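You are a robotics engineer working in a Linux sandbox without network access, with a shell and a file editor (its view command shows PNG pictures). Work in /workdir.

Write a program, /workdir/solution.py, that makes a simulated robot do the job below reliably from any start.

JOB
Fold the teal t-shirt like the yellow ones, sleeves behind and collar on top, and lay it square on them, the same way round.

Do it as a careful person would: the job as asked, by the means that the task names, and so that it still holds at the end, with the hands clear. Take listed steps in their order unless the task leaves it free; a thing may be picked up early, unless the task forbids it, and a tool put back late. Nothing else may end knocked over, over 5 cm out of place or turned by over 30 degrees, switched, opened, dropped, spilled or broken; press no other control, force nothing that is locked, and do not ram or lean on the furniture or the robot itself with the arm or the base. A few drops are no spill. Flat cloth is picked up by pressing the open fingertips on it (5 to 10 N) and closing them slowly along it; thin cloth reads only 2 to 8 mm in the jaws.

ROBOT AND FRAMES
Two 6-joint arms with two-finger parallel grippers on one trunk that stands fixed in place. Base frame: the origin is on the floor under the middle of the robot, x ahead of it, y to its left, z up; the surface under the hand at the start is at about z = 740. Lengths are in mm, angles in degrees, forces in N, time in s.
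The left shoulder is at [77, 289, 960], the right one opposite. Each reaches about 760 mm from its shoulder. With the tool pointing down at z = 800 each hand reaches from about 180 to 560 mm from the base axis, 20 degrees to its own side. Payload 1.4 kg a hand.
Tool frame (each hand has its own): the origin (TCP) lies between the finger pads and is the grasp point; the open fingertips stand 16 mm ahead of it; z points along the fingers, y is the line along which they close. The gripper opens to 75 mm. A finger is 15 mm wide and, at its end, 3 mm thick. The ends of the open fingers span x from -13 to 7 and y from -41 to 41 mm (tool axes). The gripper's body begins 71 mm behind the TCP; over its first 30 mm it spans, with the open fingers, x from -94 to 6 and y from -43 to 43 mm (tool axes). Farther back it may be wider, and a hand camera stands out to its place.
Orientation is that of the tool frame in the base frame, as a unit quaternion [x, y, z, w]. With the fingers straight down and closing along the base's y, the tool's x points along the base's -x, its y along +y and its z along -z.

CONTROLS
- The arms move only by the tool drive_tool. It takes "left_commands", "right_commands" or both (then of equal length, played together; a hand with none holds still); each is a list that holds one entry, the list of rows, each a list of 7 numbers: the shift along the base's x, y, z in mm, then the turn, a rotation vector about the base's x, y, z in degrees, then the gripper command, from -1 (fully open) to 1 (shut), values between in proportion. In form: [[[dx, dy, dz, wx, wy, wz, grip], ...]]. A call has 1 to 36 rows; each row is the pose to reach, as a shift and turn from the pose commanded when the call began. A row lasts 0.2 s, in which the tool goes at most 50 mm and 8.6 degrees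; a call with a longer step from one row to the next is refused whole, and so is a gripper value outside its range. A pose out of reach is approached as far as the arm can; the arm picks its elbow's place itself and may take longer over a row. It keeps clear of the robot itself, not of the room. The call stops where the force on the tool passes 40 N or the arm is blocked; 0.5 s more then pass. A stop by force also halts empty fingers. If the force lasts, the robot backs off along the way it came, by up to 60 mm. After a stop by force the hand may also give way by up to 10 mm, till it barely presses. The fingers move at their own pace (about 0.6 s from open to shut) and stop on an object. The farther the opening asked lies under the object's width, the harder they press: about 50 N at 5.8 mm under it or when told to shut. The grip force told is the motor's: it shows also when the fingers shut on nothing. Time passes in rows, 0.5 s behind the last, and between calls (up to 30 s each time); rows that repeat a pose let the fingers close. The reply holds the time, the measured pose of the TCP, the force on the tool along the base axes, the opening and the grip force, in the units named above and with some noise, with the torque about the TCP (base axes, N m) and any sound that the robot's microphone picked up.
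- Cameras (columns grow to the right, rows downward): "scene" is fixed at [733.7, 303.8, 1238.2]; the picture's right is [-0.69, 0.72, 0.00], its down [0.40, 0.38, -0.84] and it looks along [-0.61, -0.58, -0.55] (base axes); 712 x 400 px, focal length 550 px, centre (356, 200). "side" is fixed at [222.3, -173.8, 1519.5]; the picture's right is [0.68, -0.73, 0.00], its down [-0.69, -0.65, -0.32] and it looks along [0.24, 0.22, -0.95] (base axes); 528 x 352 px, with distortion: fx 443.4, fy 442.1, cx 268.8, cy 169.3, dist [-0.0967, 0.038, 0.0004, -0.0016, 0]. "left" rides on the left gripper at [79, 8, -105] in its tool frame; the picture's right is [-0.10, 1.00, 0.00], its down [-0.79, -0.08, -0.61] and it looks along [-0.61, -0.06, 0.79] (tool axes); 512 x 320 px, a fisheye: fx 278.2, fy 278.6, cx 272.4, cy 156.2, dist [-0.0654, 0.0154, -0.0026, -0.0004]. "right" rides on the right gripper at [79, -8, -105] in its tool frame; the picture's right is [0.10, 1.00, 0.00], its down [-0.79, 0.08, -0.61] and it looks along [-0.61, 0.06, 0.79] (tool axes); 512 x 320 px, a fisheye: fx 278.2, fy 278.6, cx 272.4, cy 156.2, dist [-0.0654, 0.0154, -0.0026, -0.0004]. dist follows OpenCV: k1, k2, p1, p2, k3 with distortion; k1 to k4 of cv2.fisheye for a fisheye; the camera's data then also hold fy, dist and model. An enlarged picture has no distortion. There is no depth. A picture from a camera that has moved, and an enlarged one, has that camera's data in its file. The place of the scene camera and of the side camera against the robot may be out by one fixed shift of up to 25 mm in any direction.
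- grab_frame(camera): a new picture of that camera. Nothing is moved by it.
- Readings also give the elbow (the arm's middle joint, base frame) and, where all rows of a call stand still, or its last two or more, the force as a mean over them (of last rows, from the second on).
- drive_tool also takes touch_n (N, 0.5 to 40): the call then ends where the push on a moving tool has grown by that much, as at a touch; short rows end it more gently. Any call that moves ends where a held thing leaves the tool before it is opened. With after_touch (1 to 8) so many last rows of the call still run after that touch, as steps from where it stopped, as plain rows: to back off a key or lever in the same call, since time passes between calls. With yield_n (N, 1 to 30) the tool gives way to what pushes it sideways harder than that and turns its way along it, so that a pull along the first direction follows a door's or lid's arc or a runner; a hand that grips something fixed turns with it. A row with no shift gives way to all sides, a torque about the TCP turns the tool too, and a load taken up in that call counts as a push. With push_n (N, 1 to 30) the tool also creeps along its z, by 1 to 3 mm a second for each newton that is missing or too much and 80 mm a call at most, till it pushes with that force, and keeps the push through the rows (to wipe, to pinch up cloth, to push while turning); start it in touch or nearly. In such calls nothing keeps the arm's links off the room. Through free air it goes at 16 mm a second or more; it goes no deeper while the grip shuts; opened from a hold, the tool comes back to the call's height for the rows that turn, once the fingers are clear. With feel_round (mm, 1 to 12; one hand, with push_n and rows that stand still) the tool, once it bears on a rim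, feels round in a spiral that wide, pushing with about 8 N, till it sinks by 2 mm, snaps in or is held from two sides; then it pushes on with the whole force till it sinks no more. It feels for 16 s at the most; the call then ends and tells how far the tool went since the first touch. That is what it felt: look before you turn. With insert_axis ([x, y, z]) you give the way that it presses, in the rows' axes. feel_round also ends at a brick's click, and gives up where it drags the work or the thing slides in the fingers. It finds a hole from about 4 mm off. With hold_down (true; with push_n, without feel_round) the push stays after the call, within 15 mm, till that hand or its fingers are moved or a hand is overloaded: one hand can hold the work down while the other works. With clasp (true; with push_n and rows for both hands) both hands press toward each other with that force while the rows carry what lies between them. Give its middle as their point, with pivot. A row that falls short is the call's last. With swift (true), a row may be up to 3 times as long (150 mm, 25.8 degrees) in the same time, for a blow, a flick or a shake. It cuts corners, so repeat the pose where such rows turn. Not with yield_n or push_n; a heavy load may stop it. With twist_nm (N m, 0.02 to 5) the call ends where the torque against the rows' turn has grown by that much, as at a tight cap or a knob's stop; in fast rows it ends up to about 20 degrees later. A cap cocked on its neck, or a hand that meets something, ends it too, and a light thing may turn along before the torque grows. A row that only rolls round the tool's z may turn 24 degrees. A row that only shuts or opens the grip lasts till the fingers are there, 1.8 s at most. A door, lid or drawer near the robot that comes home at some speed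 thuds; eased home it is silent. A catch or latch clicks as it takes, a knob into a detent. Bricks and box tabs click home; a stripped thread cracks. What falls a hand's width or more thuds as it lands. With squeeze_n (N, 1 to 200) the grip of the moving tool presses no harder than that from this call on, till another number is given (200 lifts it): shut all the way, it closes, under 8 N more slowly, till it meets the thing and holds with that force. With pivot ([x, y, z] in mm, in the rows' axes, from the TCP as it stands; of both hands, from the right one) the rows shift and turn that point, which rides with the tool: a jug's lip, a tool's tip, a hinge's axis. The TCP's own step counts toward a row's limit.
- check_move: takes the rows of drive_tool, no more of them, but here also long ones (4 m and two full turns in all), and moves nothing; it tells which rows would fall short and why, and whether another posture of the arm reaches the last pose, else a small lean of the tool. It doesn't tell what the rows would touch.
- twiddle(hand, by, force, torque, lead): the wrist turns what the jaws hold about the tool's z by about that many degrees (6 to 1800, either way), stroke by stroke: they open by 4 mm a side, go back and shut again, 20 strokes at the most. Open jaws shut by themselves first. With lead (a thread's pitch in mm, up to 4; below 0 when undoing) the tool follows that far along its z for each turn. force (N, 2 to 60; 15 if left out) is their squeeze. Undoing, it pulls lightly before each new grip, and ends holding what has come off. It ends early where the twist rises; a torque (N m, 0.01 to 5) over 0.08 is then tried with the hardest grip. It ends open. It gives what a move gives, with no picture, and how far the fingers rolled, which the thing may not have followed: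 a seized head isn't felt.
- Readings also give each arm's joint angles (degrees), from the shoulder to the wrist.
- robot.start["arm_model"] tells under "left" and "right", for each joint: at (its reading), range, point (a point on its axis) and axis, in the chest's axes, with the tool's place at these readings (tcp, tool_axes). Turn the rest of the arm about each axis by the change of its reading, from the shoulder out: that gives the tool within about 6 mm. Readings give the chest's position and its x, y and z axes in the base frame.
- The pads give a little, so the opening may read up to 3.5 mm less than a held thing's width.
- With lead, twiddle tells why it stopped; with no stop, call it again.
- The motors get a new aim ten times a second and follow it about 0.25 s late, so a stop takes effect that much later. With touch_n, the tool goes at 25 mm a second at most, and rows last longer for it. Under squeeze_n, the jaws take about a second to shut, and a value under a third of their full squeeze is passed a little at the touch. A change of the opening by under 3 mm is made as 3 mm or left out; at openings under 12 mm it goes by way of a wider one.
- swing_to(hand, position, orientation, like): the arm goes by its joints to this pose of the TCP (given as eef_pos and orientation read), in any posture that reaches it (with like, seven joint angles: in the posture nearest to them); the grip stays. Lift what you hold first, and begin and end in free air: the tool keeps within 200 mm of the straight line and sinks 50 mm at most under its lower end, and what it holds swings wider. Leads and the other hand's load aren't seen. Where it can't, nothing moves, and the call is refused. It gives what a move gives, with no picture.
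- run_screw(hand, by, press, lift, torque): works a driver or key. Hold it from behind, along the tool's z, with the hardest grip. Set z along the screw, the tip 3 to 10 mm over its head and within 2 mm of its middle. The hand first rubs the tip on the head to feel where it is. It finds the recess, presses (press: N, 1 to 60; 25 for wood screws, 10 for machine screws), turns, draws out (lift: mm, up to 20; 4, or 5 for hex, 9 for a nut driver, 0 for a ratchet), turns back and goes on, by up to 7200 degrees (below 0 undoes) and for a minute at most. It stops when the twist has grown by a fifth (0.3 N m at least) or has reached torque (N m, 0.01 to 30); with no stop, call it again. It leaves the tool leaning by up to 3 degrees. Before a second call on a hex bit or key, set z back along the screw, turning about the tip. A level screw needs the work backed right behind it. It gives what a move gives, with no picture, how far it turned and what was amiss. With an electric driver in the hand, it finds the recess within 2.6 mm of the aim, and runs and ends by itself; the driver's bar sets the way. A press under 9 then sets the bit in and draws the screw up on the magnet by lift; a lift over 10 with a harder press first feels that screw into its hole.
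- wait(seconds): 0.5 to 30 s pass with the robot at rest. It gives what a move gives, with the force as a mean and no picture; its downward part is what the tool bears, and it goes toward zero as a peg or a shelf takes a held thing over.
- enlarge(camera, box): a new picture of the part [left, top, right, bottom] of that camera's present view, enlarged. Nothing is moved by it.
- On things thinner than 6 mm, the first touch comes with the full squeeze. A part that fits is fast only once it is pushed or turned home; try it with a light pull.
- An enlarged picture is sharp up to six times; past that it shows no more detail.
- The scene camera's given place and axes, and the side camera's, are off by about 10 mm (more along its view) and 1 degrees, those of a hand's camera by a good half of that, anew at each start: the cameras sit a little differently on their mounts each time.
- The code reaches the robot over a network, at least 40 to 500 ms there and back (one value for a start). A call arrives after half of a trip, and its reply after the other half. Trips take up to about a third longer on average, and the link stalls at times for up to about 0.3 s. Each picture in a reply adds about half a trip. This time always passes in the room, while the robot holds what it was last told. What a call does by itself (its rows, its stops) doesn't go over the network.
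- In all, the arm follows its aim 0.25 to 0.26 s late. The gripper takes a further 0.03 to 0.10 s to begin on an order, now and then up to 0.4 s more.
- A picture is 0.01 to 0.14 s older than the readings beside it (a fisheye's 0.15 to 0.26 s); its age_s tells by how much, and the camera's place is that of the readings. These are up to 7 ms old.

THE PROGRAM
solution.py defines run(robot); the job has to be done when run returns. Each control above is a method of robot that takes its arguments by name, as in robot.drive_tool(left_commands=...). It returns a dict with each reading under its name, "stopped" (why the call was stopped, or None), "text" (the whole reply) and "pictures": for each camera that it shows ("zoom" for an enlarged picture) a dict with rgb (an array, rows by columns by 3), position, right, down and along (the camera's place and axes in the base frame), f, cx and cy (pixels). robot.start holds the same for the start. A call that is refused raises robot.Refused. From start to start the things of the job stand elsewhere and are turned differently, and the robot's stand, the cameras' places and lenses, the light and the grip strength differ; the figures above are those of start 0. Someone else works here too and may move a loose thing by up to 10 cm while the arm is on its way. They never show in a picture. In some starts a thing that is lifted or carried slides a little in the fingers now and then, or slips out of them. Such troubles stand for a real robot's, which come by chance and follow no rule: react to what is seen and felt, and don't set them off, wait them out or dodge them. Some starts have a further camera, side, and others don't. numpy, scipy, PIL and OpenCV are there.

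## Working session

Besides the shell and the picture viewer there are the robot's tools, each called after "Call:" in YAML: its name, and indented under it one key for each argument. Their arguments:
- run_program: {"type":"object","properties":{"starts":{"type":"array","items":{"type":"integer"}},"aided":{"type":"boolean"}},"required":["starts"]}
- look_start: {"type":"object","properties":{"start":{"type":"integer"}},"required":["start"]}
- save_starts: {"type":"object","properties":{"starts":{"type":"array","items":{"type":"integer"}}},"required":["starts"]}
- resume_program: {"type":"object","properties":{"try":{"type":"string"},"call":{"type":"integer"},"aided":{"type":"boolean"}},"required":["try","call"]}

Start 0 reads:
t: 0.0
left_eef_pos: [311.8, 101.9, 953.6]
left_orientation: [0.005, 1.0, -0.001, -0.01]
left_contact_force: [0.7, -0.2, -0.3]
left_ft_torque: [0.02, -0.03, 0.0]
left_gripper_width: 74.9
left_grip_force: 0.0
left_joint angles: [33.5, 19.5, 0.0, 87.8, 73.5, 89.3, 32.9]
left_elbow: [150.0, 239.8, 1209.1]
right_eef_pos: [359.7, -216.3, 951.2]
right_orientation: [-0.003, 1.0, 0.006, 0.001]
right_contact_force: [-0.8, -0.3, -0.7]
right_ft_torque: [0.0, -0.02, -0.01]
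right_gripper_width: 74.9
right_grip_force: 0.0
right_joint angles: [13.4, 18.0, 0.0, 90.1, 71.6, 89.4, 13.1]
right_elbow: [158.8, -275.9, 1211.0]
chest position: [0.1, -0.2, 959.9]
chest axes: [[1.0, 0.0, 0.0], [0.0, 1.0, 0.0], [0.0, 0.0, 1.0]]
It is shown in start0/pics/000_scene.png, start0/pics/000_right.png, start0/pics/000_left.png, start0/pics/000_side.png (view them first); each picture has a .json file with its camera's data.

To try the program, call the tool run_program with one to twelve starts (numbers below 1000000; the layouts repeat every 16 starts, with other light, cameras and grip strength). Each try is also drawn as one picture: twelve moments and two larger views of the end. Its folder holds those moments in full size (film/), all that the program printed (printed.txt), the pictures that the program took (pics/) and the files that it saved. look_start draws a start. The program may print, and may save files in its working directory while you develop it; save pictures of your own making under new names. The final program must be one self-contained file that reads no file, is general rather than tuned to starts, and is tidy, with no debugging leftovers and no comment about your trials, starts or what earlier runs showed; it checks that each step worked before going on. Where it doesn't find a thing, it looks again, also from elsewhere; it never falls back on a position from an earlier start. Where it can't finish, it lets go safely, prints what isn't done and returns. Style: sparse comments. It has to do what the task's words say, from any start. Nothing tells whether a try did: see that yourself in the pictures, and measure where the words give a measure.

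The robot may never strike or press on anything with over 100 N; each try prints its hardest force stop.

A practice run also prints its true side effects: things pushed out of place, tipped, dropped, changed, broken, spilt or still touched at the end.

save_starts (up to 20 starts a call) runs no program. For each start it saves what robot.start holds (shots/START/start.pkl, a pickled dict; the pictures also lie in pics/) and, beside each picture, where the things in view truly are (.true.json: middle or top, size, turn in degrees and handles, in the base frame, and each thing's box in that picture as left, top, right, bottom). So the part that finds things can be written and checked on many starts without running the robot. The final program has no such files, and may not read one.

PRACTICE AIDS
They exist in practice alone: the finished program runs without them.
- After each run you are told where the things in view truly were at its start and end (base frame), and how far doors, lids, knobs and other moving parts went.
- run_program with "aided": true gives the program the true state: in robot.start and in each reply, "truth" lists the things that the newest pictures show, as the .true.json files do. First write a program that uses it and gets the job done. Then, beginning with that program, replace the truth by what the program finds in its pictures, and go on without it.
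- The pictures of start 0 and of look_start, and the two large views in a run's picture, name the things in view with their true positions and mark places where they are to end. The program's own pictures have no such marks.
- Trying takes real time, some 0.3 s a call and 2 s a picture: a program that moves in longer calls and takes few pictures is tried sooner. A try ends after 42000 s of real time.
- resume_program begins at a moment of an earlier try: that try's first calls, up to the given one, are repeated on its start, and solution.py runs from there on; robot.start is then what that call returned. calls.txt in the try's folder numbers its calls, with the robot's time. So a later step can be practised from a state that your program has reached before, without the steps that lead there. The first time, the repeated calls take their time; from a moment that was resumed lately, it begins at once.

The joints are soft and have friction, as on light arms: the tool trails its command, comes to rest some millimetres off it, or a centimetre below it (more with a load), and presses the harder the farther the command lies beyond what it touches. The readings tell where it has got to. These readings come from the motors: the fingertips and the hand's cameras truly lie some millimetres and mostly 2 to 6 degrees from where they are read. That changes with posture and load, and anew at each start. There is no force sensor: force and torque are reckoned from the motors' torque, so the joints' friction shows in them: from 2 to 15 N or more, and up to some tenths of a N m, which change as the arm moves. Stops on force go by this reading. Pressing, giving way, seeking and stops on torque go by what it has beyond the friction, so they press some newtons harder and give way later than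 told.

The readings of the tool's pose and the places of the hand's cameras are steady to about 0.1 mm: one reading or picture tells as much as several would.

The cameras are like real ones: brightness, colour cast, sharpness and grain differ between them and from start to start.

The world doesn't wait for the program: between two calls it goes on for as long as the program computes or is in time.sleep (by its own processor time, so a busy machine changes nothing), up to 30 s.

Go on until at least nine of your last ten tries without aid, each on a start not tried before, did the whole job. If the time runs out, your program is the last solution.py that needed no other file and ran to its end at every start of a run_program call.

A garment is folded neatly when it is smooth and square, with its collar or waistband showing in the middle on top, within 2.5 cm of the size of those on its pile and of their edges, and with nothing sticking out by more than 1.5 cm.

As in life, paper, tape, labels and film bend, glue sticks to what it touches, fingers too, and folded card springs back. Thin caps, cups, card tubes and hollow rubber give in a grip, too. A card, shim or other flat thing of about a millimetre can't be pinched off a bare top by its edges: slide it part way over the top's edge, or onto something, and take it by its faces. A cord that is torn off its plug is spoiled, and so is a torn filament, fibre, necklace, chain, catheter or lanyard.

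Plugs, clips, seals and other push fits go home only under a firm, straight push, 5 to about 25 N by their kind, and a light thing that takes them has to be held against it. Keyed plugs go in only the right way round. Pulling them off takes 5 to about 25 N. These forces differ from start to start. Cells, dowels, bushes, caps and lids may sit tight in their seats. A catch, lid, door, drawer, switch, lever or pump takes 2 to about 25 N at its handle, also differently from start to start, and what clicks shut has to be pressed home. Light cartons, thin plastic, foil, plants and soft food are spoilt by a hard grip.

```bash
cd /workdir; ls -laR . | head -50; cat start0/pics/*.json; nproc; python3 -c "import cv2, scipy, numpy; print(cv2.__version__, scipy.__version__, numpy.__version__)"
```

```text
.:
total 16
drwxr-xr-x  4 agent agent 4096 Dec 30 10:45 .
drwxr-xr-x 22 root  root  4096 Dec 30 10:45 ..
drwxr-xr-x  2 agent agent 4096 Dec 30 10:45 pics
drwxr-xr-x  3 agent agent 4096 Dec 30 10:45 start0

./pics:
total 8
drwxr-xr-x 2 agent agent 4096 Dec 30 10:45 .
drwxr-xr-x 4 agent agent 4096 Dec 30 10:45 ..

./start0:
total 12
drwxr-xr-x 3 agent agent 4096 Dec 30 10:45 .
drwxr-xr-x 4 agent agent 4096 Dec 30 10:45 ..
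drwxr-xr-x 2 agent agent 4096 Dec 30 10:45 pics

./start0/pics:
total 1216
drwxr-xr-x 2 agent agent   4096 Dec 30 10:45 .
drwxr-xr-x 3 agent agent   4096 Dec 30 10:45 ..
-rw-r--r-- 1 agent agent    275 Jan  1  1970 000_left.json
-rw-r--r-- 1 agent agent 237439 Jan  1  1970 000_left.png
-rw-r--r-- 1 agent agent    274 Jan  1  1970 000_right.json
-rw-r--r-- 1 agent agent 238790 Jan  1  1970 000_right.png
-rw-r--r-- 1 agent agent    192 Jan  1  1970 000_scene.json
-rw-r--r-- 1 agent agent 470561 Jan  1  1970 000_scene.png
-rw-r--r-- 1 agent agent    275 Jan  1  1970 000_side.json
-rw-r--r-- 1 agent agent 267244 Jan  1  1970 000_side.png
{"position": [235.5, 111.0, 1060.4], "right": [0.1071, 0.9942, -0.0044], "down": [0.7986, -0.0834, 0.5961], "along": [0.5922, -0.0674, -0.8029], "f": 278.2, "cx": 272.4, "cy": 156.2, "fy": 278.6, "dist": [-0.0654, 0.0154, -0.0026, -0.0004], "model": "fisheye", "age_s": 0.23}{"position": [279.9, -225.7, 1055.3], "right": [-0.103, 0.9946, 0.0118], "down": [0.7862, 0.0741, 0.6136], "along": [0.6094, 0.0724, -0.7896], "f": 278.2, "cx": 272.4, "cy": 156.2, "fy": 278.6, "dist": [-0.0654, 0.0154, -0.0026, -0.0004], "model": "fisheye", "age_s": 0.156}{"position": [733.7, 303.8, 1238.2], "right": [-0.69, 0.7238, 0.0], "down": [0.396, 0.3774, -0.8371], "along": [-0.6059, -0.5776, -0.547], "f": 549.5, "cx": 356.0, "cy": 200.0, "age_s": 0.074}{"position": [222.3, -173.8, 1519.5], "right": [0.6822, -0.7312, 0.0], "down": [-0.6918, -0.6455, -0.3236], "along": [0.2366, 0.2208, -0.9462], "f": 443.4, "cx": 268.8, "cy": 169.3, "fy": 442.1, "dist": [-0.0967, 0.038, 0.0004, -0.0016, 0], "model": "radial", "age_s": 0.086}2
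4.12.0 1.16.1 2.3.5
```

View /workdir/start0/pics/000_scene.png

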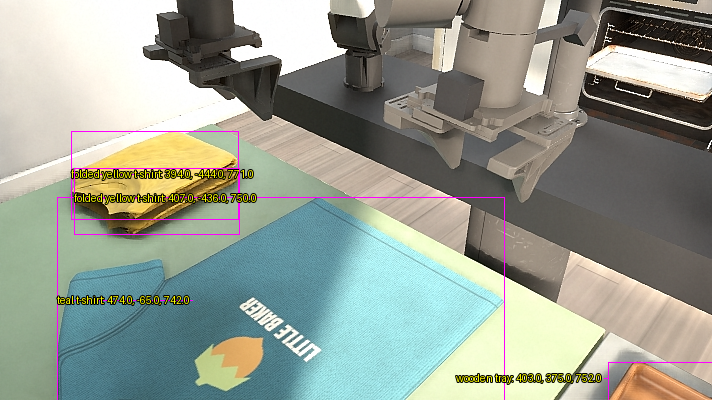

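View /workdir/start0/pics/000_side.png

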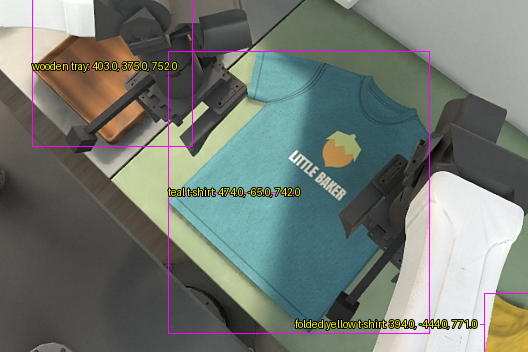

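View /workdir/start0/pics/000_left.png

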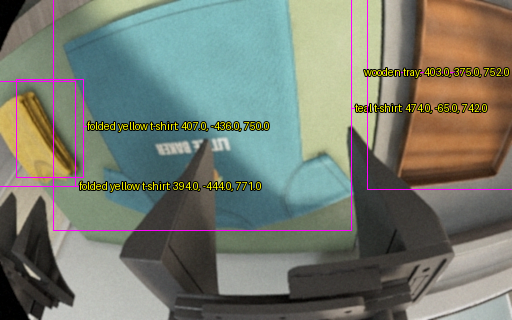

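View /workdir/start0/pics/000_right.png

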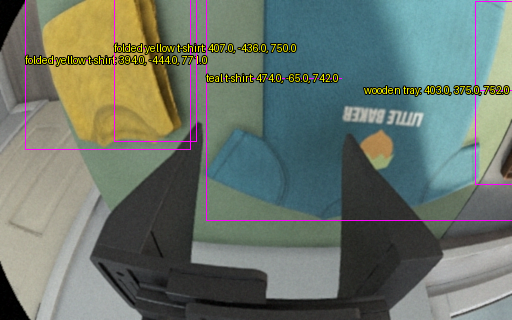

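Call:
save_starts:
  starts: [0,1,2,3,4,5,6,7,8,9,10,11,12,13,14,15]

```text
shots/0: start.pkl, pics/000_scene.true.json, pics/000_right.true.json, pics/000_left.true.json, pics/000_side.true.json
shots/1: start.pkl, pics/000_scene.true.json, pics/000_right.true.json, pics/000_left.true.json, pics/000_side.true.json
shots/2: start.pkl, pics/000_scene.true.json, pics/000_right.true.json, pics/000_left.true.json, pics/000_side.true.json
shots/3: start.pkl, pics/000_scene.true.json, pics/000_right.true.json, pics/000_left.true.json, pics/000_side.true.json
shots/4: start.pkl, pics/000_scene.true.json, pics/000_right.true.json, pics/000_left.true.json, pics/000_side.true.json
shots/5: start.pkl, pics/000_scene.true.json, pics/000_right.true.json, pics/000_left.true.json, pics/000_side.true.json
shots/6: start.pkl, pics/000_scene.true.json, pics/000_right.true.json, pics/000_left.true.json, pics/000_side.true.json
shots/7: start.pkl, pics/000_scene.true.json, pics/000_right.true.json, pics/000_left.true.json, pics/000_side.true.json
shots/8: start.pkl, pics/000_scene.true.json, pics/000_right.true.json, pics/000_left.true.json, pics/000_side.true.json
shots/9: start.pkl, pics/000_scene.true.json, pics/000_right.true.json, pics/000_left.true.json, pics/000_side.true.json
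shots/10: start.pkl, pics/000_scene.true.json, pics/000_right.true.json, pics/000_left.true.json, pics/000_side.true.json
shots/11: start.pkl, pics/000_scene.true.json, pics/000_right.true.json, pics/000_left.true.json, pics/000_side.true.json
shots/12: start.pkl, pics/000_scene.true.json, pics/000_right.true.json, pics/000_left.true.json, pics/000_side.true.json
shots/13: start.pkl, pics/000_scene.true.json, pics/000_right.true.json, pics/000_left.true.json, pics/000_side.true.json
shots/14: start.pkl, pics/000_scene.true.json, pics/000_right.true.json, pics/000_left.true.json, pics/000_side.true.json
shots/15: start.pkl, pics/000_scene.true.json, pics/000_right.true.json, pics/000_left.true.json, pics/000_side.true.json
```

Call:
look_start:
  start: 1

```text
t: 0.0
left_eef_pos: [314.6, 114.4, 951.5]
left_orientation: [0.002, 1.0, 0.002, 0.003]
left_contact_force: [0.8, -0.1, -0.4]
left_ft_torque: [-0.02, 0.0, -0.03]
left_gripper_width: 75.0
left_grip_force: 0.1
left_joint angles: [32.0, 17.5, 0.0, 90.7, 71.6, 90.3, 31.8]
left_elbow: [143.9, 247.0, 1212.1]
right_eef_pos: [353.3, -175.4, 952.2]
right_orientation: [-0.004, 1.0, 0.007, 0.002]
right_contact_force: [-0.9, 0.6, 0.1]
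right_ft_torque: [-0.02, 0.01, 0.02]
right_gripper_width: 75.0
right_grip_force: 0.1
right_joint angles: [20.0, 19.1, 0.0, 88.6, 72.0, 89.3, 19.7]
right_elbow: [160.0, -263.8, 1210.1]
chest position: [0.0, -0.0, 960.1]
chest axes: [[1.0, 0.0, 0.0], [0.0, 1.0, 0.0], [0.0, 0.0, 1.0]]
pictures: runs/002_start1/pics/000_scene.png, runs/002_start1/pics/000_right.png, runs/002_start1/pics/000_left.png, runs/002_start1/pics/000_side.png
```

```bash
cd /workdir; ls . runs runs/* shots/0 shots/0/pics; cat shots/0/pics/000_scene.true.json; echo; python3 -c "
import pickle
s=pickle.load(open('shots/0/start.pkl','rb'))
for k,v in s.items():
    if k=='pictures':
        for c,p in v.items(): print(c,{a:(b if a!='rgb' else b.shape) for a,b in p.items()})
    else: print(k,repr(v))
"
```

```text
.:
pics
runs
shots
start0

runs:
002_start1

runs/002_start1:
pics

shots/0:
pics
start.pkl

shots/0/pics:
000_left.json
000_left.png
000_left.true.json
000_right.json
000_right.png
000_right.true.json
000_scene.json
000_scene.png
000_scene.true.json
000_side.json
000_side.png
000_side.true.json
{"time_s": 0.0, "things": [{"name": "teal t-shirt", "centre": [474.0, -65.0, 742.0], "corners": [[243.0, 102.0, 742.0], [243.0, -231.0, 742.0], [589.0, -317.0, 743.0], [589.0, 187.0, 743.0]], "top_z": 748.0, "own_corners": [[243.0, 102.0, 742.0], [243.0, -231.0, 742.0], [589.0, -317.0, 743.0], [589.0, 187.0, 743.0]], "lies_open": 1.0, "neck": [677.0, -65.0, 742.0], "box": [57, 197, 504, 400]}, {"name": "folded yellow t-shirt", "centre": [394.0, -444.0, 771.0], "size": [189.0, 229.0, 21.0], "yaw": -85.0, "tilt": 0, "foot_top_z": [761.0, 782.0], "box": [71, 131, 238, 219]}, {"name": "folded yellow t-shirt", "centre": [407.0, -436.0, 750.0], "size": [189.0, 229.0, 21.0], "yaw": -88.0, "tilt": 0, "foot_top_z":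 [738.0, 762.0], "box": [74, 168, 239, 234]}, {"name": "wooden tray", "centre": [403.0, 375.0, 752.0], "size": [245.0, 320.0, 25.0], "yaw": -90.0, "tilt": 0, "foot_top_z": [740.0, 765.0], "box": [608, 362, 712, 400]}]}
stopped None
text 't: 0.0\nleft_eef_pos: [311.8, 101.9, 953.6]\nleft_orientation: [0.005, 1.0, -0.001, -0.01]\nleft_contact_force: [0.7, -0.2, -0.3]\nleft_ft_torque: [0.02, -0.03, 0.0]\nleft_gripper_width: 74.9\nleft_grip_force: 0.0\nleft_joint angles: [33.5, 19.5, 0.0, 87.8, 73.5, 89.3, 32.9]\nleft_elbow: [150.0, 239.8, 1209.1]\nright_eef_pos: [359.7, -216.3, 951.2]\nright_orientation: [-0.003, 1.0, 0.006, 0.001]\nright_contact_force: [-0.8, -0.3, -0.7]\nright_ft_torque: [0.0, -0.02, -0.01]\nright_gripper_width: 74.9\nright_grip_force: 0.0\nright_joint angles: [13.4, 18.0, 0.0, 90.1, 71.6, 89.4, 13.1]\nright_elbow: [158.8, -275.9, 1211.0]\nchest position: [0.1, -0.2, 959.9]\nchest axes: [[1.0, 0.0, 0.0], [0.0, 1.0, 0.0], [0.0, 0.0, 1.0]]'
t 0.0
left_eef_pos [311.8, 101.9, 953.6]
left_orientation [0.005, 1.0, -0.001, -0.01]
left_contact_force [0.7, -0.2, -0.3]
left_ft_torque [0.02, -0.03, 0.0]
left_gripper_width 74.9
left_grip_force 0.0
left_joint angles [33.5, 19.5, 0.0, 87.8, 73.5, 89.3, 32.9]
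left_elbow [150.0, 239.8, 1209.1]
right_eef_pos [359.7, -216.3, 951.2]
right_orientation [-0.003, 1.0, 0.006, 0.001]
right_contact_force [-0.8, -0.3, -0.7]
right_ft_torque [0.0, -0.02, -0.01]
right_gripper_width 74.9
right_grip_force 0.0
right_joint angles [13.4, 18.0, 0.0, 90.1, 71.6, 89.4, 13.1]
right_elbow [158.8, -275.9, 1211.0]
chest position [0.1, -0.2, 959.9]
chest axes [[1.0, 0.0, 0.0], [0.0, 1.0, 0.0], [0.0, 0.0, 1.0]]
scene {'position': array([ 733.7,  303.8, 1238.2]), 'right': array([-0.69  ,  0.7238,  0.    ]), 'down': array([ 0.396 ,  0.3774, -0.8371]), 'along': array([-0.6059, -0.5776, -0.547 ]), 'f': 549.5, 'cx': 356.0, 'cy': 200.0, 'age_s': 0.074, 'rgb': (400, 712, 3)}
right {'position': array([ 279.9, -225.7, 1055.3]), 'right': array([-0.103 ,  0.9946,  0.0118]), 'down': array([0.7862, 0.0741, 0.6136]), 'along': array([ 0.6094,  0.0724, -0.7896]), 'f': 278.2, 'cx': 272.4, 'cy': 156.2, 'fy': 278.6, 'dist': array([-0.0654,  0.0154, -0.0026, -0.0004]), 'model': 'fisheye', 'age_s': 0.156, 'rgb': (320, 512, 3)}
left {'position': array([ 235.5,  111. , 1060.4]), 'right': array([ 0.1071,  0.9942, -0.0044]), 'down': array([ 0.7986, -0.0834,  0.5961]), 'along': array([ 0.5922, -0.0674, -0.8029]), 'f': 278.2, 'cx': 272.4, 'cy': 156.2, 'fy': 278.6, 'dist': array([-0.0654,  0.0154, -0.0026, -0.0004]), 'model': 'fisheye', 'age_s': 0.23, 'rgb': (320, 512, 3)}
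side {'position': array([ 222.3, -173.8, 1519.5]), 'right': array([ 0.6822, -0.7312,  0.    ]), 'down': array([-0.6918, -0.6455, -0.3236]), 'along': array([ 0.2366,  0.2208, -0.9462]), 'f': 443.4, 'cx': 268.8, 'cy': 169.3, 'fy': 442.1, 'dist': array([-0.0967,  0.038 ,  0.0004, -0.0016,  0.    ]), 'model': 'radial', 'age_s': 0.086, 'rgb': (352, 528, 3)}
arm_model {'left': {'at': [33.52, 19.55, 0.0, 87.79, 73.55, 89.26, 32.9], 'range': [[-148.0, 173.0], [-88.0, 118.0], [0.0, 0.0], [2.0, 175.0], [-88.0, 88.0], [2.0, 178.0], [-118.0, 118.0]], 'point': [[60.0, 300.0, -40.9], [76.7, 288.9, 0.0], [76.7, 288.9, 0.0], [150.3, 240.2, 248.8], [360.2, 101.1, 233.1], [392.2, 80.0, 158.5], [358.5, 101.7, 123.8]], 'axis': [[0.0, 0.0, -1.0], [0.5522, 0.8337, 0.0], [0.0, 0.0, 0.0], [0.5522, 0.8337, 0.0], [0.5522, 0.8337, 0.0], [0.8336, -0.5522, -0.0154], [0.02, 0.0022, 0.9998]], 'slides': [False, False, False, False, False, False, False], 'tcp': [311.9, 101.9, -6.3], 'tool_axes': [[-0.9997, 0.0107, 0.0199], [0.0106, 0.9999, -0.0024], [-0.02, -0.0022, -0.9998]]}, 'right': {'at': [13.4, 18.01, 0.0, 90.14, 71.64, 89.36, 13.15], 'range': [[-148.0, 173.0], [-88.0, 118.0], [0.0, 0.0], [2.0, 175.0], [-88.0, 88.0], [2.0, 178.0], [-118.0, 118.0]], 'point': [[60.0, -300.0, -40.9], [79.4, -295.3, 0.0], [79.4, -295.3, 0.0], [158.9, -276.4, 251.1], [403.5, -218.1, 231.7], [442.2, -208.9, 157.9], [403.8, -217.7, 122.4]], 'axis': [[0.0, 0.0, 1.0], [-0.2318, 0.9728, 0.0], [0.0, 0.0, 0.0], [-0.2318, 0.9728, 0.0], [-0.2318, 0.9728, 0.0], [-0.9728, -0.2318, -0.0037], [0.001, 0.0117, -0.9999]], 'slides': [False, False, False, False, False, False, False], 'tcp': [359.9, -216.3, -8.6], 'tool_axes': [[-1.0, -0.0044, -0.001], [-0.0044, 0.9999, 0.0117], [0.001, 0.0117, -0.9999]]}}
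```

```bash
cd /workdir; python3 -c "
import pickle, json, glob, numpy as np
for i in range(16):
    s=pickle.load(open(f'shots/{i}/start.pkl','rb'))
    th={}
    for f in sorted(glob.glob(f'shots/{i}/pics/*.true.json')):
        for t in json.load(open(f))['things']:
            t.pop('box',None); t.pop('own_corners',None)
            th[(t['name'],tuple(t['centre']))]=t
    print('---',i, s['left_eef_pos'], s['right_eef_pos'], s['chest position'], {c:(np.round(p['position']).tolist(),p['rgb'].shape[:2],p['f']) for c,p in s['pictures'].items() if c in('scene','side')})
    for t in th.values(): print('   ',t)
"
python3 - <<'E'
import cv2, numpy as np
for c in ['scene','side','left','right']:
    ims=[]
    for i in range(16):
        im=cv2.imread(f'/workdir/shots/{i}/pics/000_{c}.png')
        im=cv2.resize(im,(480,300)); cv2.putText(im,str(i),(5,25),0,0.9,(0,0,255),2)
        ims.append(im)
    cv2.imwrite(f'/tmp/m_{c}.png',np.vstack([np.hstack(ims[r*4:r*4+4]) for r in range(4)]))
E
```

```text
--- 0 [311.8, 101.9, 953.6] [359.7, -216.3, 951.2] [0.1, -0.2, 959.9] {'scene': ([734.0, 304.0, 1238.0], (400, 712), 549.5), 'side': ([222.0, -174.0, 1520.0], (352, 528), 443.4)}
    {'name': 'teal t-shirt', 'centre': [474.0, -65.0, 742.0], 'corners': [[243.0, 102.0, 742.0], [243.0, -231.0, 742.0], [589.0, -317.0, 743.0], [589.0, 187.0, 743.0]], 'top_z': 748.0, 'lies_open': 1.0, 'neck': [677.0, -65.0, 742.0]}
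    {'name': 'folded yellow t-shirt', 'centre': [394.0, -444.0, 771.0], 'size': [189.0, 229.0, 21.0], 'yaw': -85.0, 'tilt': 0, 'foot_top_z': [761.0, 782.0]}
    {'name': 'folded yellow t-shirt', 'centre': [407.0, -436.0, 750.0], 'size': [189.0, 229.0, 21.0], 'yaw': -88.0, 'tilt': 0, 'foot_top_z': [738.0, 762.0]}
    {'name': 'wooden tray', 'centre': [403.0, 375.0, 752.0], 'size': [245.0, 320.0, 25.0], 'yaw': -90.0, 'tilt': 0, 'foot_top_z': [740.0, 765.0]}
--- 1 [314.6, 114.4, 951.5] [353.3, -175.4, 952.2] [0.0, -0.0, 960.1] {'scene': ([392.0, 512.0, 1224.0], (400, 712), 549.5), 'side': ([130.0, -155.0, 1493.0], (352, 528), 443.4)}
    {'name': 'teal t-shirt', 'centre': [474.0, -15.0, 742.0], 'corners': [[243.0, 152.0, 742.0], [243.0, -181.0, 742.0], [589.0, -267.0, 743.0], [589.0, 237.0, 743.0]], 'top_z': 748.0, 'lies_open': 1.0, 'neck': [677.0, -15.0, 742.0]}
    {'name': 'folded yellow t-shirt', 'centre': [423.0, -389.0, 771.0], 'size': [189.0, 229.0, 21.0], 'yaw': -90.0, 'tilt': 0, 'foot_top_z': [761.0, 782.0]}
    {'name': 'folded yellow t-shirt', 'centre': [433.0, -386.0, 750.0], 'size': [189.0, 229.0, 21.0], 'yaw': -93.0, 'tilt': 0, 'foot_top_z': [738.0, 762.0]}
    {'name': 'wooden tray', 'centre': [403.0, 425.0, 752.0], 'size': [245.0, 320.0, 25.0], 'yaw': -90.0, 'tilt': 0, 'foot_top_z': [740.0, 765.0]}
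--- 2 [314.2, 236.2, 1016.4] [268.7, -53.4, 951.6] [0.1, 0.1, 960.0] {'scene': ([650.0, -252.0, 1373.0], (400, 712), 549.5), 'side': ([280.0, 151.0, 1528.0], (352, 528), 443.4)}
    {'name': 'teal t-shirt', 'centre': [524.0, 85.0, 742.0], 'corners': [[292.0, 252.0, 742.0], [293.0, -81.0, 742.0], [639.0, -167.0, 743.0], [639.0, 338.0, 743.0]], 'top_z': 748.0, 'lies_open': 1.0, 'neck': [727.0, 85.0, 742.0]}
    {'name': 'folded yellow t-shirt', 'centre': [411.0, -293.0, 771.0], 'size': [189.0, 229.0, 21.0], 'yaw': -84.0, 'tilt': 0, 'foot_top_z': [761.0, 782.0]}
    {'name': 'folded yellow t-shirt', 'centre': [423.0, -285.0, 750.0], 'size': [189.0, 229.0, 21.0], 'yaw': -87.0, 'tilt': 0, 'foot_top_z': [738.0, 762.0]}
    {'name': 'wooden tray', 'centre': [453.0, 525.0, 752.0], 'size': [245.0, 320.0, 25.0], 'yaw': -90.0, 'tilt': 0, 'foot_top_z': [740.0, 765.0]}
--- 3 [309.7, 119.9, 973.9] [309.8, -119.6, 952.2] [0.1, -0.1, 960.0] {'scene': ([478.0, -470.0, 1307.0], (400, 712), 549.5), 'side': ([207.0, 4.0, 1528.0], (352, 528), 443.4)}
    {'name': 'teal t-shirt', 'centre': [474.0, -15.0, 742.0], 'corners': [[243.0, 152.0, 742.0], [243.0, -181.0, 742.0], [589.0, -267.0, 743.0], [589.0, 237.0, 743.0]], 'top_z': 748.0, 'lies_open': 1.0, 'neck': [677.0, -15.0, 742.0]}
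    {'name': 'folded yellow t-shirt', 'centre': [341.0, -395.0, 771.0], 'size': [189.0, 229.0, 21.0], 'yaw': -86.0, 'tilt': 0, 'foot_top_z': [761.0, 782.0]}
    {'name': 'folded yellow t-shirt', 'centre': [353.0, -388.0, 750.0], 'size': [189.0, 229.0, 21.0], 'yaw': -88.0, 'tilt': 0, 'foot_top_z': [738.0, 762.0]}
    {'name': 'wooden tray', 'centre': [403.0, 425.0, 752.0], 'size': [245.0, 320.0, 25.0], 'yaw': -90.0, 'tilt': 0, 'foot_top_z': [740.0, 765.0]}
--- 4 [307.3, 125.9, 951.7] [290.8, -161.6, 1021.1] [-0.1, -0.1, 959.9] {'scene': ([329.0, -520.0, 1284.0], (400, 712), 549.5), 'side': ([258.0, 110.0, 1529.0], (352, 528), 443.4)}
    {'name': 'teal t-shirt', 'centre': [424.0, -15.0, 742.0], 'corners': [[192.0, 152.0, 742.0], [193.0, -181.0, 742.0], [539.0, -267.0, 743.0], [539.0, 238.0, 743.0]], 'top_z': 748.0, 'lies_open': 1.0, 'neck': [627.0, -15.0, 742.0]}
    {'name': 'folded yellow t-shirt', 'centre': [332.0, -368.0, 771.0], 'size': [189.0, 229.0, 21.0], 'yaw': -85.0, 'tilt': 0, 'foot_top_z': [761.0, 782.0]}
    {'name': 'folded yellow t-shirt', 'centre': [344.0, -361.0, 750.0], 'size': [189.0, 229.0, 21.0], 'yaw': -87.0, 'tilt': 0, 'foot_top_z': [738.0, 762.0]}
    {'name': 'wooden tray', 'centre': [353.0, 425.0, 752.0], 'size': [245.0, 320.0, 25.0], 'yaw': -90.0, 'tilt': 0, 'foot_top_z': [740.0, 765.0]}
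--- 5 [374.7, 200.9, 951.9] [270.2, -42.6, 951.2] [-0.0, -0.2, 960.1] {'scene': ([598.0, 531.0, 1299.0], (400, 712), 549.5), 'side': ([172.0, 168.0, 1496.0], (352, 528), 443.4)}
    {'name': 'teal t-shirt', 'centre': [524.0, 85.0, 742.0], 'corners': [[293.0, 252.0, 742.0], [293.0, -81.0, 742.0], [639.0, -167.0, 743.0], [639.0, 337.0, 743.0]], 'top_z': 748.0, 'lies_open': 1.0, 'neck': [727.0, 85.0, 742.0]}
    {'name': 'wooden tray', 'centre': [453.0, 525.0, 752.0], 'size': [245.0, 320.0, 25.0], 'yaw': -90.0, 'tilt': 0, 'foot_top_z': [740.0, 765.0]}
    {'name': 'folded yellow t-shirt', 'centre': [523.0, -301.0, 771.0], 'size': [189.0, 229.0, 21.0], 'yaw': -88.0, 'tilt': 0, 'foot_top_z': [761.0, 782.0]}
    {'name': 'folded yellow t-shirt', 'centre': [533.0, -297.0, 750.0], 'size': [189.0, 229.0, 21.0], 'yaw': -91.0, 'tilt': 0, 'foot_top_z': [738.0, 762.0]}
--- 6 [311.0, 116.2, 982.3] [309.0, -120.4, 952.3] [-0.1, -0.1, 960.0] {'scene': ([378.0, -402.0, 1396.0], (400, 712), 549.5), 'side': ([212.0, 78.0, 1881.0], (352, 528), 443.4)}
    {'name': 'teal t-shirt', 'centre': [474.0, -15.0, 742.0], 'corners': [[243.0, 152.0, 742.0], [243.0, -181.0, 742.0], [589.0, -267.0, 743.0], [589.0, 237.0, 743.0]], 'top_z': 748.0, 'lies_open': 1.0, 'neck': [677.0, -15.0, 742.0]}
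    {'name': 'folded yellow t-shirt', 'centre': [352.0, -383.0, 771.0], 'size': [189.0, 229.0, 21.0], 'yaw': -95.0, 'tilt': 0, 'foot_top_z': [761.0, 782.0]}
    {'name': 'folded yellow t-shirt', 'centre': [362.0, -385.0, 750.0], 'size': [189.0, 229.0, 21.0], 'yaw': -97.0, 'tilt': 0, 'foot_top_z': [738.0, 762.0]}
    {'name': 'wooden tray', 'centre': [403.0, 425.0, 752.0], 'size': [245.0, 320.0, 25.0], 'yaw': -90.0, 'tilt': 0, 'foot_top_z': [740.0, 765.0]}
--- 7 [324.5, 224.2, 990.6] [268.4, -71.7, 1018.3] [0.0, 0.1, 959.8] {'scene': ([334.0, -463.0, 1222.0], (400, 712), 549.5), 'side': ([120.0, 160.0, 1511.0], (352, 528), 443.4)}
    {'name': 'teal t-shirt', 'centre': [424.0, 85.0, 742.0], 'corners': [[193.0, 252.0, 742.0], [193.0, -81.0, 742.0], [539.0, -167.0, 743.0], [539.0, 337.0, 743.0]], 'top_z': 748.0, 'lies_open': 1.0, 'neck': [627.0, 85.0, 742.0]}
    {'name': 'folded yellow t-shirt', 'centre': [306.0, -248.0, 771.0], 'size': [189.0, 229.0, 21.0], 'yaw': -93.0, 'tilt': 0, 'foot_top_z': [761.0, 782.0]}
    {'name': 'folded yellow t-shirt', 'centre': [316.0, -248.0, 750.0], 'size': [189.0, 229.0, 21.0], 'yaw': -95.0, 'tilt': 0, 'foot_top_z': [738.0, 762.0]}
    {'name': 'wooden tray', 'centre': [353.0, 525.0, 752.0], 'size': [245.0, 320.0, 25.0], 'yaw': -90.0, 'tilt': 0, 'foot_top_z': [740.0, 765.0]}
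--- 8 [250.6, 103.8, 1015.4] [262.3, -68.4, 998.7] [-0.1, -0.1, 960.0] {'scene': ([731.0, 268.0, 1382.0], (400, 712), 549.5), 'side': ([223.0, 15.0, 1525.0], (352, 528), 443.4)}
    {'name': 'teal t-shirt', 'centre': [524.0, 35.0, 742.0], 'corners': [[292.0, 202.0, 742.0], [293.0, -131.0, 742.0], [639.0, -217.0, 743.0], [639.0, 288.0, 743.0]], 'top_z': 748.0, 'lies_open': 1.0, 'neck': [727.0, 35.0, 742.0]}
    {'name': 'folded yellow t-shirt', 'centre': [423.0, -310.0, 771.0], 'size': [189.0, 229.0, 21.0], 'yaw': -93.0, 'tilt': 0, 'foot_top_z': [761.0, 782.0]}
    {'name': 'folded yellow t-shirt', 'centre': [433.0, -310.0, 750.0], 'size': [189.0, 229.0, 21.0], 'yaw': -95.0, 'tilt': 0, 'foot_top_z': [738.0, 762.0]}
--- 9 [312.8, 111.2, 951.8] [380.0, -256.8, 951.3] [-0.1, 0.0, 960.0] {'scene': ([539.0, 348.0, 1334.0], (400, 712), 549.5), 'side': ([311.0, -174.0, 1533.0], (352, 528), 443.4)}
    {'name': 'teal t-shirt', 'centre': [474.0, -65.0, 742.0], 'corners': [[243.0, 102.0, 742.0], [243.0, -231.0, 742.0], [589.0, -317.0, 743.0], [589.0, 187.0, 743.0]], 'top_z': 748.0, 'lies_open': 1.0, 'neck': [677.0, -65.0, 742.0]}
    {'name': 'folded yellow t-shirt', 'centre': [359.0, -445.0, 771.0], 'size': [189.0, 229.0, 21.0], 'yaw': -91.0, 'tilt': 0, 'foot_top_z': [761.0, 782.0]}
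    {'name': 'folded yellow t-shirt', 'centre': [369.0, -443.0, 750.0], 'size': [189.0, 229.0, 21.0], 'yaw': -93.0, 'tilt': 0, 'foot_top_z': [738.0, 762.0]}
    {'name': 'wooden tray', 'centre': [403.0, 375.0, 752.0], 'size': [245.0, 320.0, 25.0], 'yaw': -90.0, 'tilt': 0, 'foot_top_z': [740.0, 765.0]}
--- 10 [369.5, 205.4, 952.0] [267.4, -50.4, 952.3] [0.1, -0.0, 959.9] {'scene': ([695.0, 505.0, 1688.0], (400, 712), 549.5), 'side': ([124.0, 130.0, 1515.0], (352, 528), 443.4)}
    {'name': 'teal t-shirt', 'centre': [424.0, 85.0, 742.0], 'corners': [[193.0, 252.0, 742.0], [193.0, -81.0, 742.0], [539.0, -167.0, 743.0], [539.0, 337.0, 743.0]], 'top_z': 748.0, 'lies_open': 1.0, 'neck': [627.0, 85.0, 742.0]}
    {'name': 'folded yellow t-shirt', 'centre': [322.0, -283.0, 771.0], 'size': [189.0, 229.0, 21.0], 'yaw': -90.0, 'tilt': 0, 'foot_top_z': [761.0, 782.0]}
    {'name': 'folded yellow t-shirt', 'centre': [332.0, -280.0, 750.0], 'size': [189.0, 229.0, 21.0], 'yaw': -92.0, 'tilt': 0, 'foot_top_z': [738.0, 762.0]}
    {'name': 'wooden tray', 'centre': [353.0, 525.0, 752.0], 'size': [245.0, 320.0, 25.0], 'yaw': -90.0, 'tilt': 0, 'foot_top_z': [740.0, 765.0]}
--- 11 [269.5, 48.9, 951.9] [294.0, -155.9, 972.3] [-0.2, 0.0, 960.2] {'scene': ([61.0, 750.0, 1386.0], (400, 712), 549.5), 'side': ([240.0, -89.0, 1532.0], (352, 528), 443.4)}
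    {'name': 'teal t-shirt', 'centre': [474.0, -65.0, 742.0], 'corners': [[243.0, 102.0, 742.0], [243.0, -231.0, 742.0], [589.0, -317.0, 743.0], [589.0, 187.0, 743.0]], 'top_z': 748.0, 'lies_open': 1.0, 'neck': [677.0, -65.0, 742.0]}
    {'name': 'folded yellow t-shirt', 'centre': [359.0, -427.0, 771.0], 'size': [189.0, 229.0, 21.0], 'yaw': -95.0, 'tilt': 0, 'foot_top_z': [761.0, 782.0]}
    {'name': 'folded yellow t-shirt', 'centre': [369.0, -429.0, 750.0], 'size': [189.0, 229.0, 21.0], 'yaw': -97.0, 'tilt': 0, 'foot_top_z': [738.0, 762.0]}
    {'name': 'wooden tray', 'centre': [403.0, 375.0, 752.0], 'size': [245.0, 320.0, 25.0], 'yaw': -90.0, 'tilt': 0, 'foot_top_z': [740.0, 765.0]}
--- 12 [299.1, 151.4, 991.1] [316.7, -103.5, 952.1] [0.1, -0.0, 960.0] {'scene': ([133.0, 510.0, 1255.0], (400, 712), 549.5), 'side': ([248.0, -27.0, 1533.0], (352, 528), 443.4)}
    {'name': 'teal t-shirt', 'centre': [474.0, 35.0, 742.0], 'corners': [[242.0, 202.0, 742.0], [243.0, -131.0, 742.0], [589.0, -217.0, 743.0], [589.0, 288.0, 743.0]], 'top_z': 748.0, 'lies_open': 1.0, 'neck': [677.0, 35.0, 742.0]}
    {'name': 'folded yellow t-shirt', 'centre': [399.0, -347.0, 771.0], 'size': [189.0, 229.0, 21.0], 'yaw': -89.0, 'tilt': 0, 'foot_top_z': [761.0, 782.0]}
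    {'name': 'folded yellow t-shirt', 'centre': [409.0, -343.0, 750.0], 'size': [189.0, 229.0, 21.0], 'yaw': -92.0, 'tilt': 0, 'foot_top_z': [738.0, 762.0]}
    {'name': 'wooden tray', 'centre': [403.0, 475.0, 752.0], 'size': [245.0, 320.0, 25.0], 'yaw': -90.0, 'tilt': 0, 'foot_top_z': [740.0, 765.0]}
--- 13 [281.1, 183.1, 1004.2] [317.2, -105.5, 976.2] [0.0, -0.0, 959.9] {'scene': ([305.0, 521.0, 1318.0], (400, 712), 549.5), 'side': ([490.0, -125.0, 1501.0], (352, 528), 443.4)}
    {'name': 'teal t-shirt', 'centre': [474.0, 35.0, 742.0], 'corners': [[242.0, 202.0, 742.0], [243.0, -131.0, 742.0], [589.0, -217.0, 743.0], [589.0, 288.0, 743.0]], 'top_z': 748.0, 'lies_open': 1.0, 'neck': [677.0, 35.0, 742.0]}
    {'name': 'folded yellow t-shirt', 'centre': [381.0, -324.0, 771.0], 'size': [189.0, 229.0, 21.0], 'yaw': -79.0, 'tilt': 0, 'foot_top_z': [761.0, 782.0]}
    {'name': 'folded yellow t-shirt', 'centre': [392.0, -312.0, 750.0], 'size': [189.0, 229.0, 21.0], 'yaw': -82.0, 'tilt': 0, 'foot_top_z': [738.0, 762.0]}
    {'name': 'wooden tray', 'centre': [403.0, 475.0, 752.0], 'size': [245.0, 320.0, 25.0], 'yaw': -90.0, 'tilt': 0, 'foot_top_z': [740.0, 765.0]}
--- 14 [298.0, 150.1, 1007.7] [311.6, -113.4, 951.8] [0.3, 0.1, 960.0] {'scene': ([434.0, 482.0, 1326.0], (400, 712), 549.5), 'side': ([465.0, -170.0, 1503.0], (352, 528), 443.4)}
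    {'name': 'teal t-shirt', 'centre': [474.0, -15.0, 742.0], 'corners': [[243.0, 152.0, 742.0], [243.0, -181.0, 742.0], [589.0, -267.0, 743.0], [589.0, 237.0, 743.0]], 'top_z': 748.0, 'lies_open': 1.0, 'neck': [677.0, -15.0, 742.0]}
    {'name': 'folded yellow t-shirt', 'centre': [354.0, -378.0, 771.0], 'size': [189.0, 229.0, 21.0], 'yaw': -93.0, 'tilt': 0, 'foot_top_z': [761.0, 782.0]}
    {'name': 'folded yellow t-shirt', 'centre': [364.0, -378.0, 750.0], 'size': [189.0, 229.0, 21.0], 'yaw': -96.0, 'tilt': 0, 'foot_top_z': [738.0, 762.0]}
    {'name': 'wooden tray', 'centre': [403.0, 425.0, 752.0], 'size': [245.0, 320.0, 25.0], 'yaw': -90.0, 'tilt': 0, 'foot_top_z': [740.0, 765.0]}
--- 15 [341.1, 202.5, 951.7] [262.1, -65.3, 1010.4] [0.1, -0.2, 960.0] {'scene': ([268.0, -390.0, 1335.0], (400, 712), 549.5), 'side': ([252.0, 135.0, 1536.0], (352, 528), 443.4)}
    {'name': 'teal t-shirt', 'centre': [474.0, 35.0, 742.0], 'corners': [[242.0, 202.0, 742.0], [243.0, -131.0, 742.0], [589.0, -217.0, 743.0], [589.0, 288.0, 743.0]], 'top_z': 748.0, 'lies_open': 1.0, 'neck': [677.0, 35.0, 742.0]}
    {'name': 'wooden tray', 'centre': [403.0, 475.0, 752.0], 'size': [245.0, 320.0, 25.0], 'yaw': -90.0, 'tilt': 0, 'foot_top_z': [740.0, 765.0]}
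    {'name': 'folded yellow t-shirt', 'centre': [356.0, -334.0, 771.0], 'size': [189.0, 229.0, 21.0], 'yaw': -81.0, 'tilt': 0, 'foot_top_z': [761.0, 782.0]}
    {'name': 'folded yellow t-shirt', 'centre': [368.0, -323.0, 750.0], 'size': [189.0, 229.0, 21.0], 'yaw': -83.0, 'tilt': 0, 'foot_top_z': [738.0, 762.0]}
```

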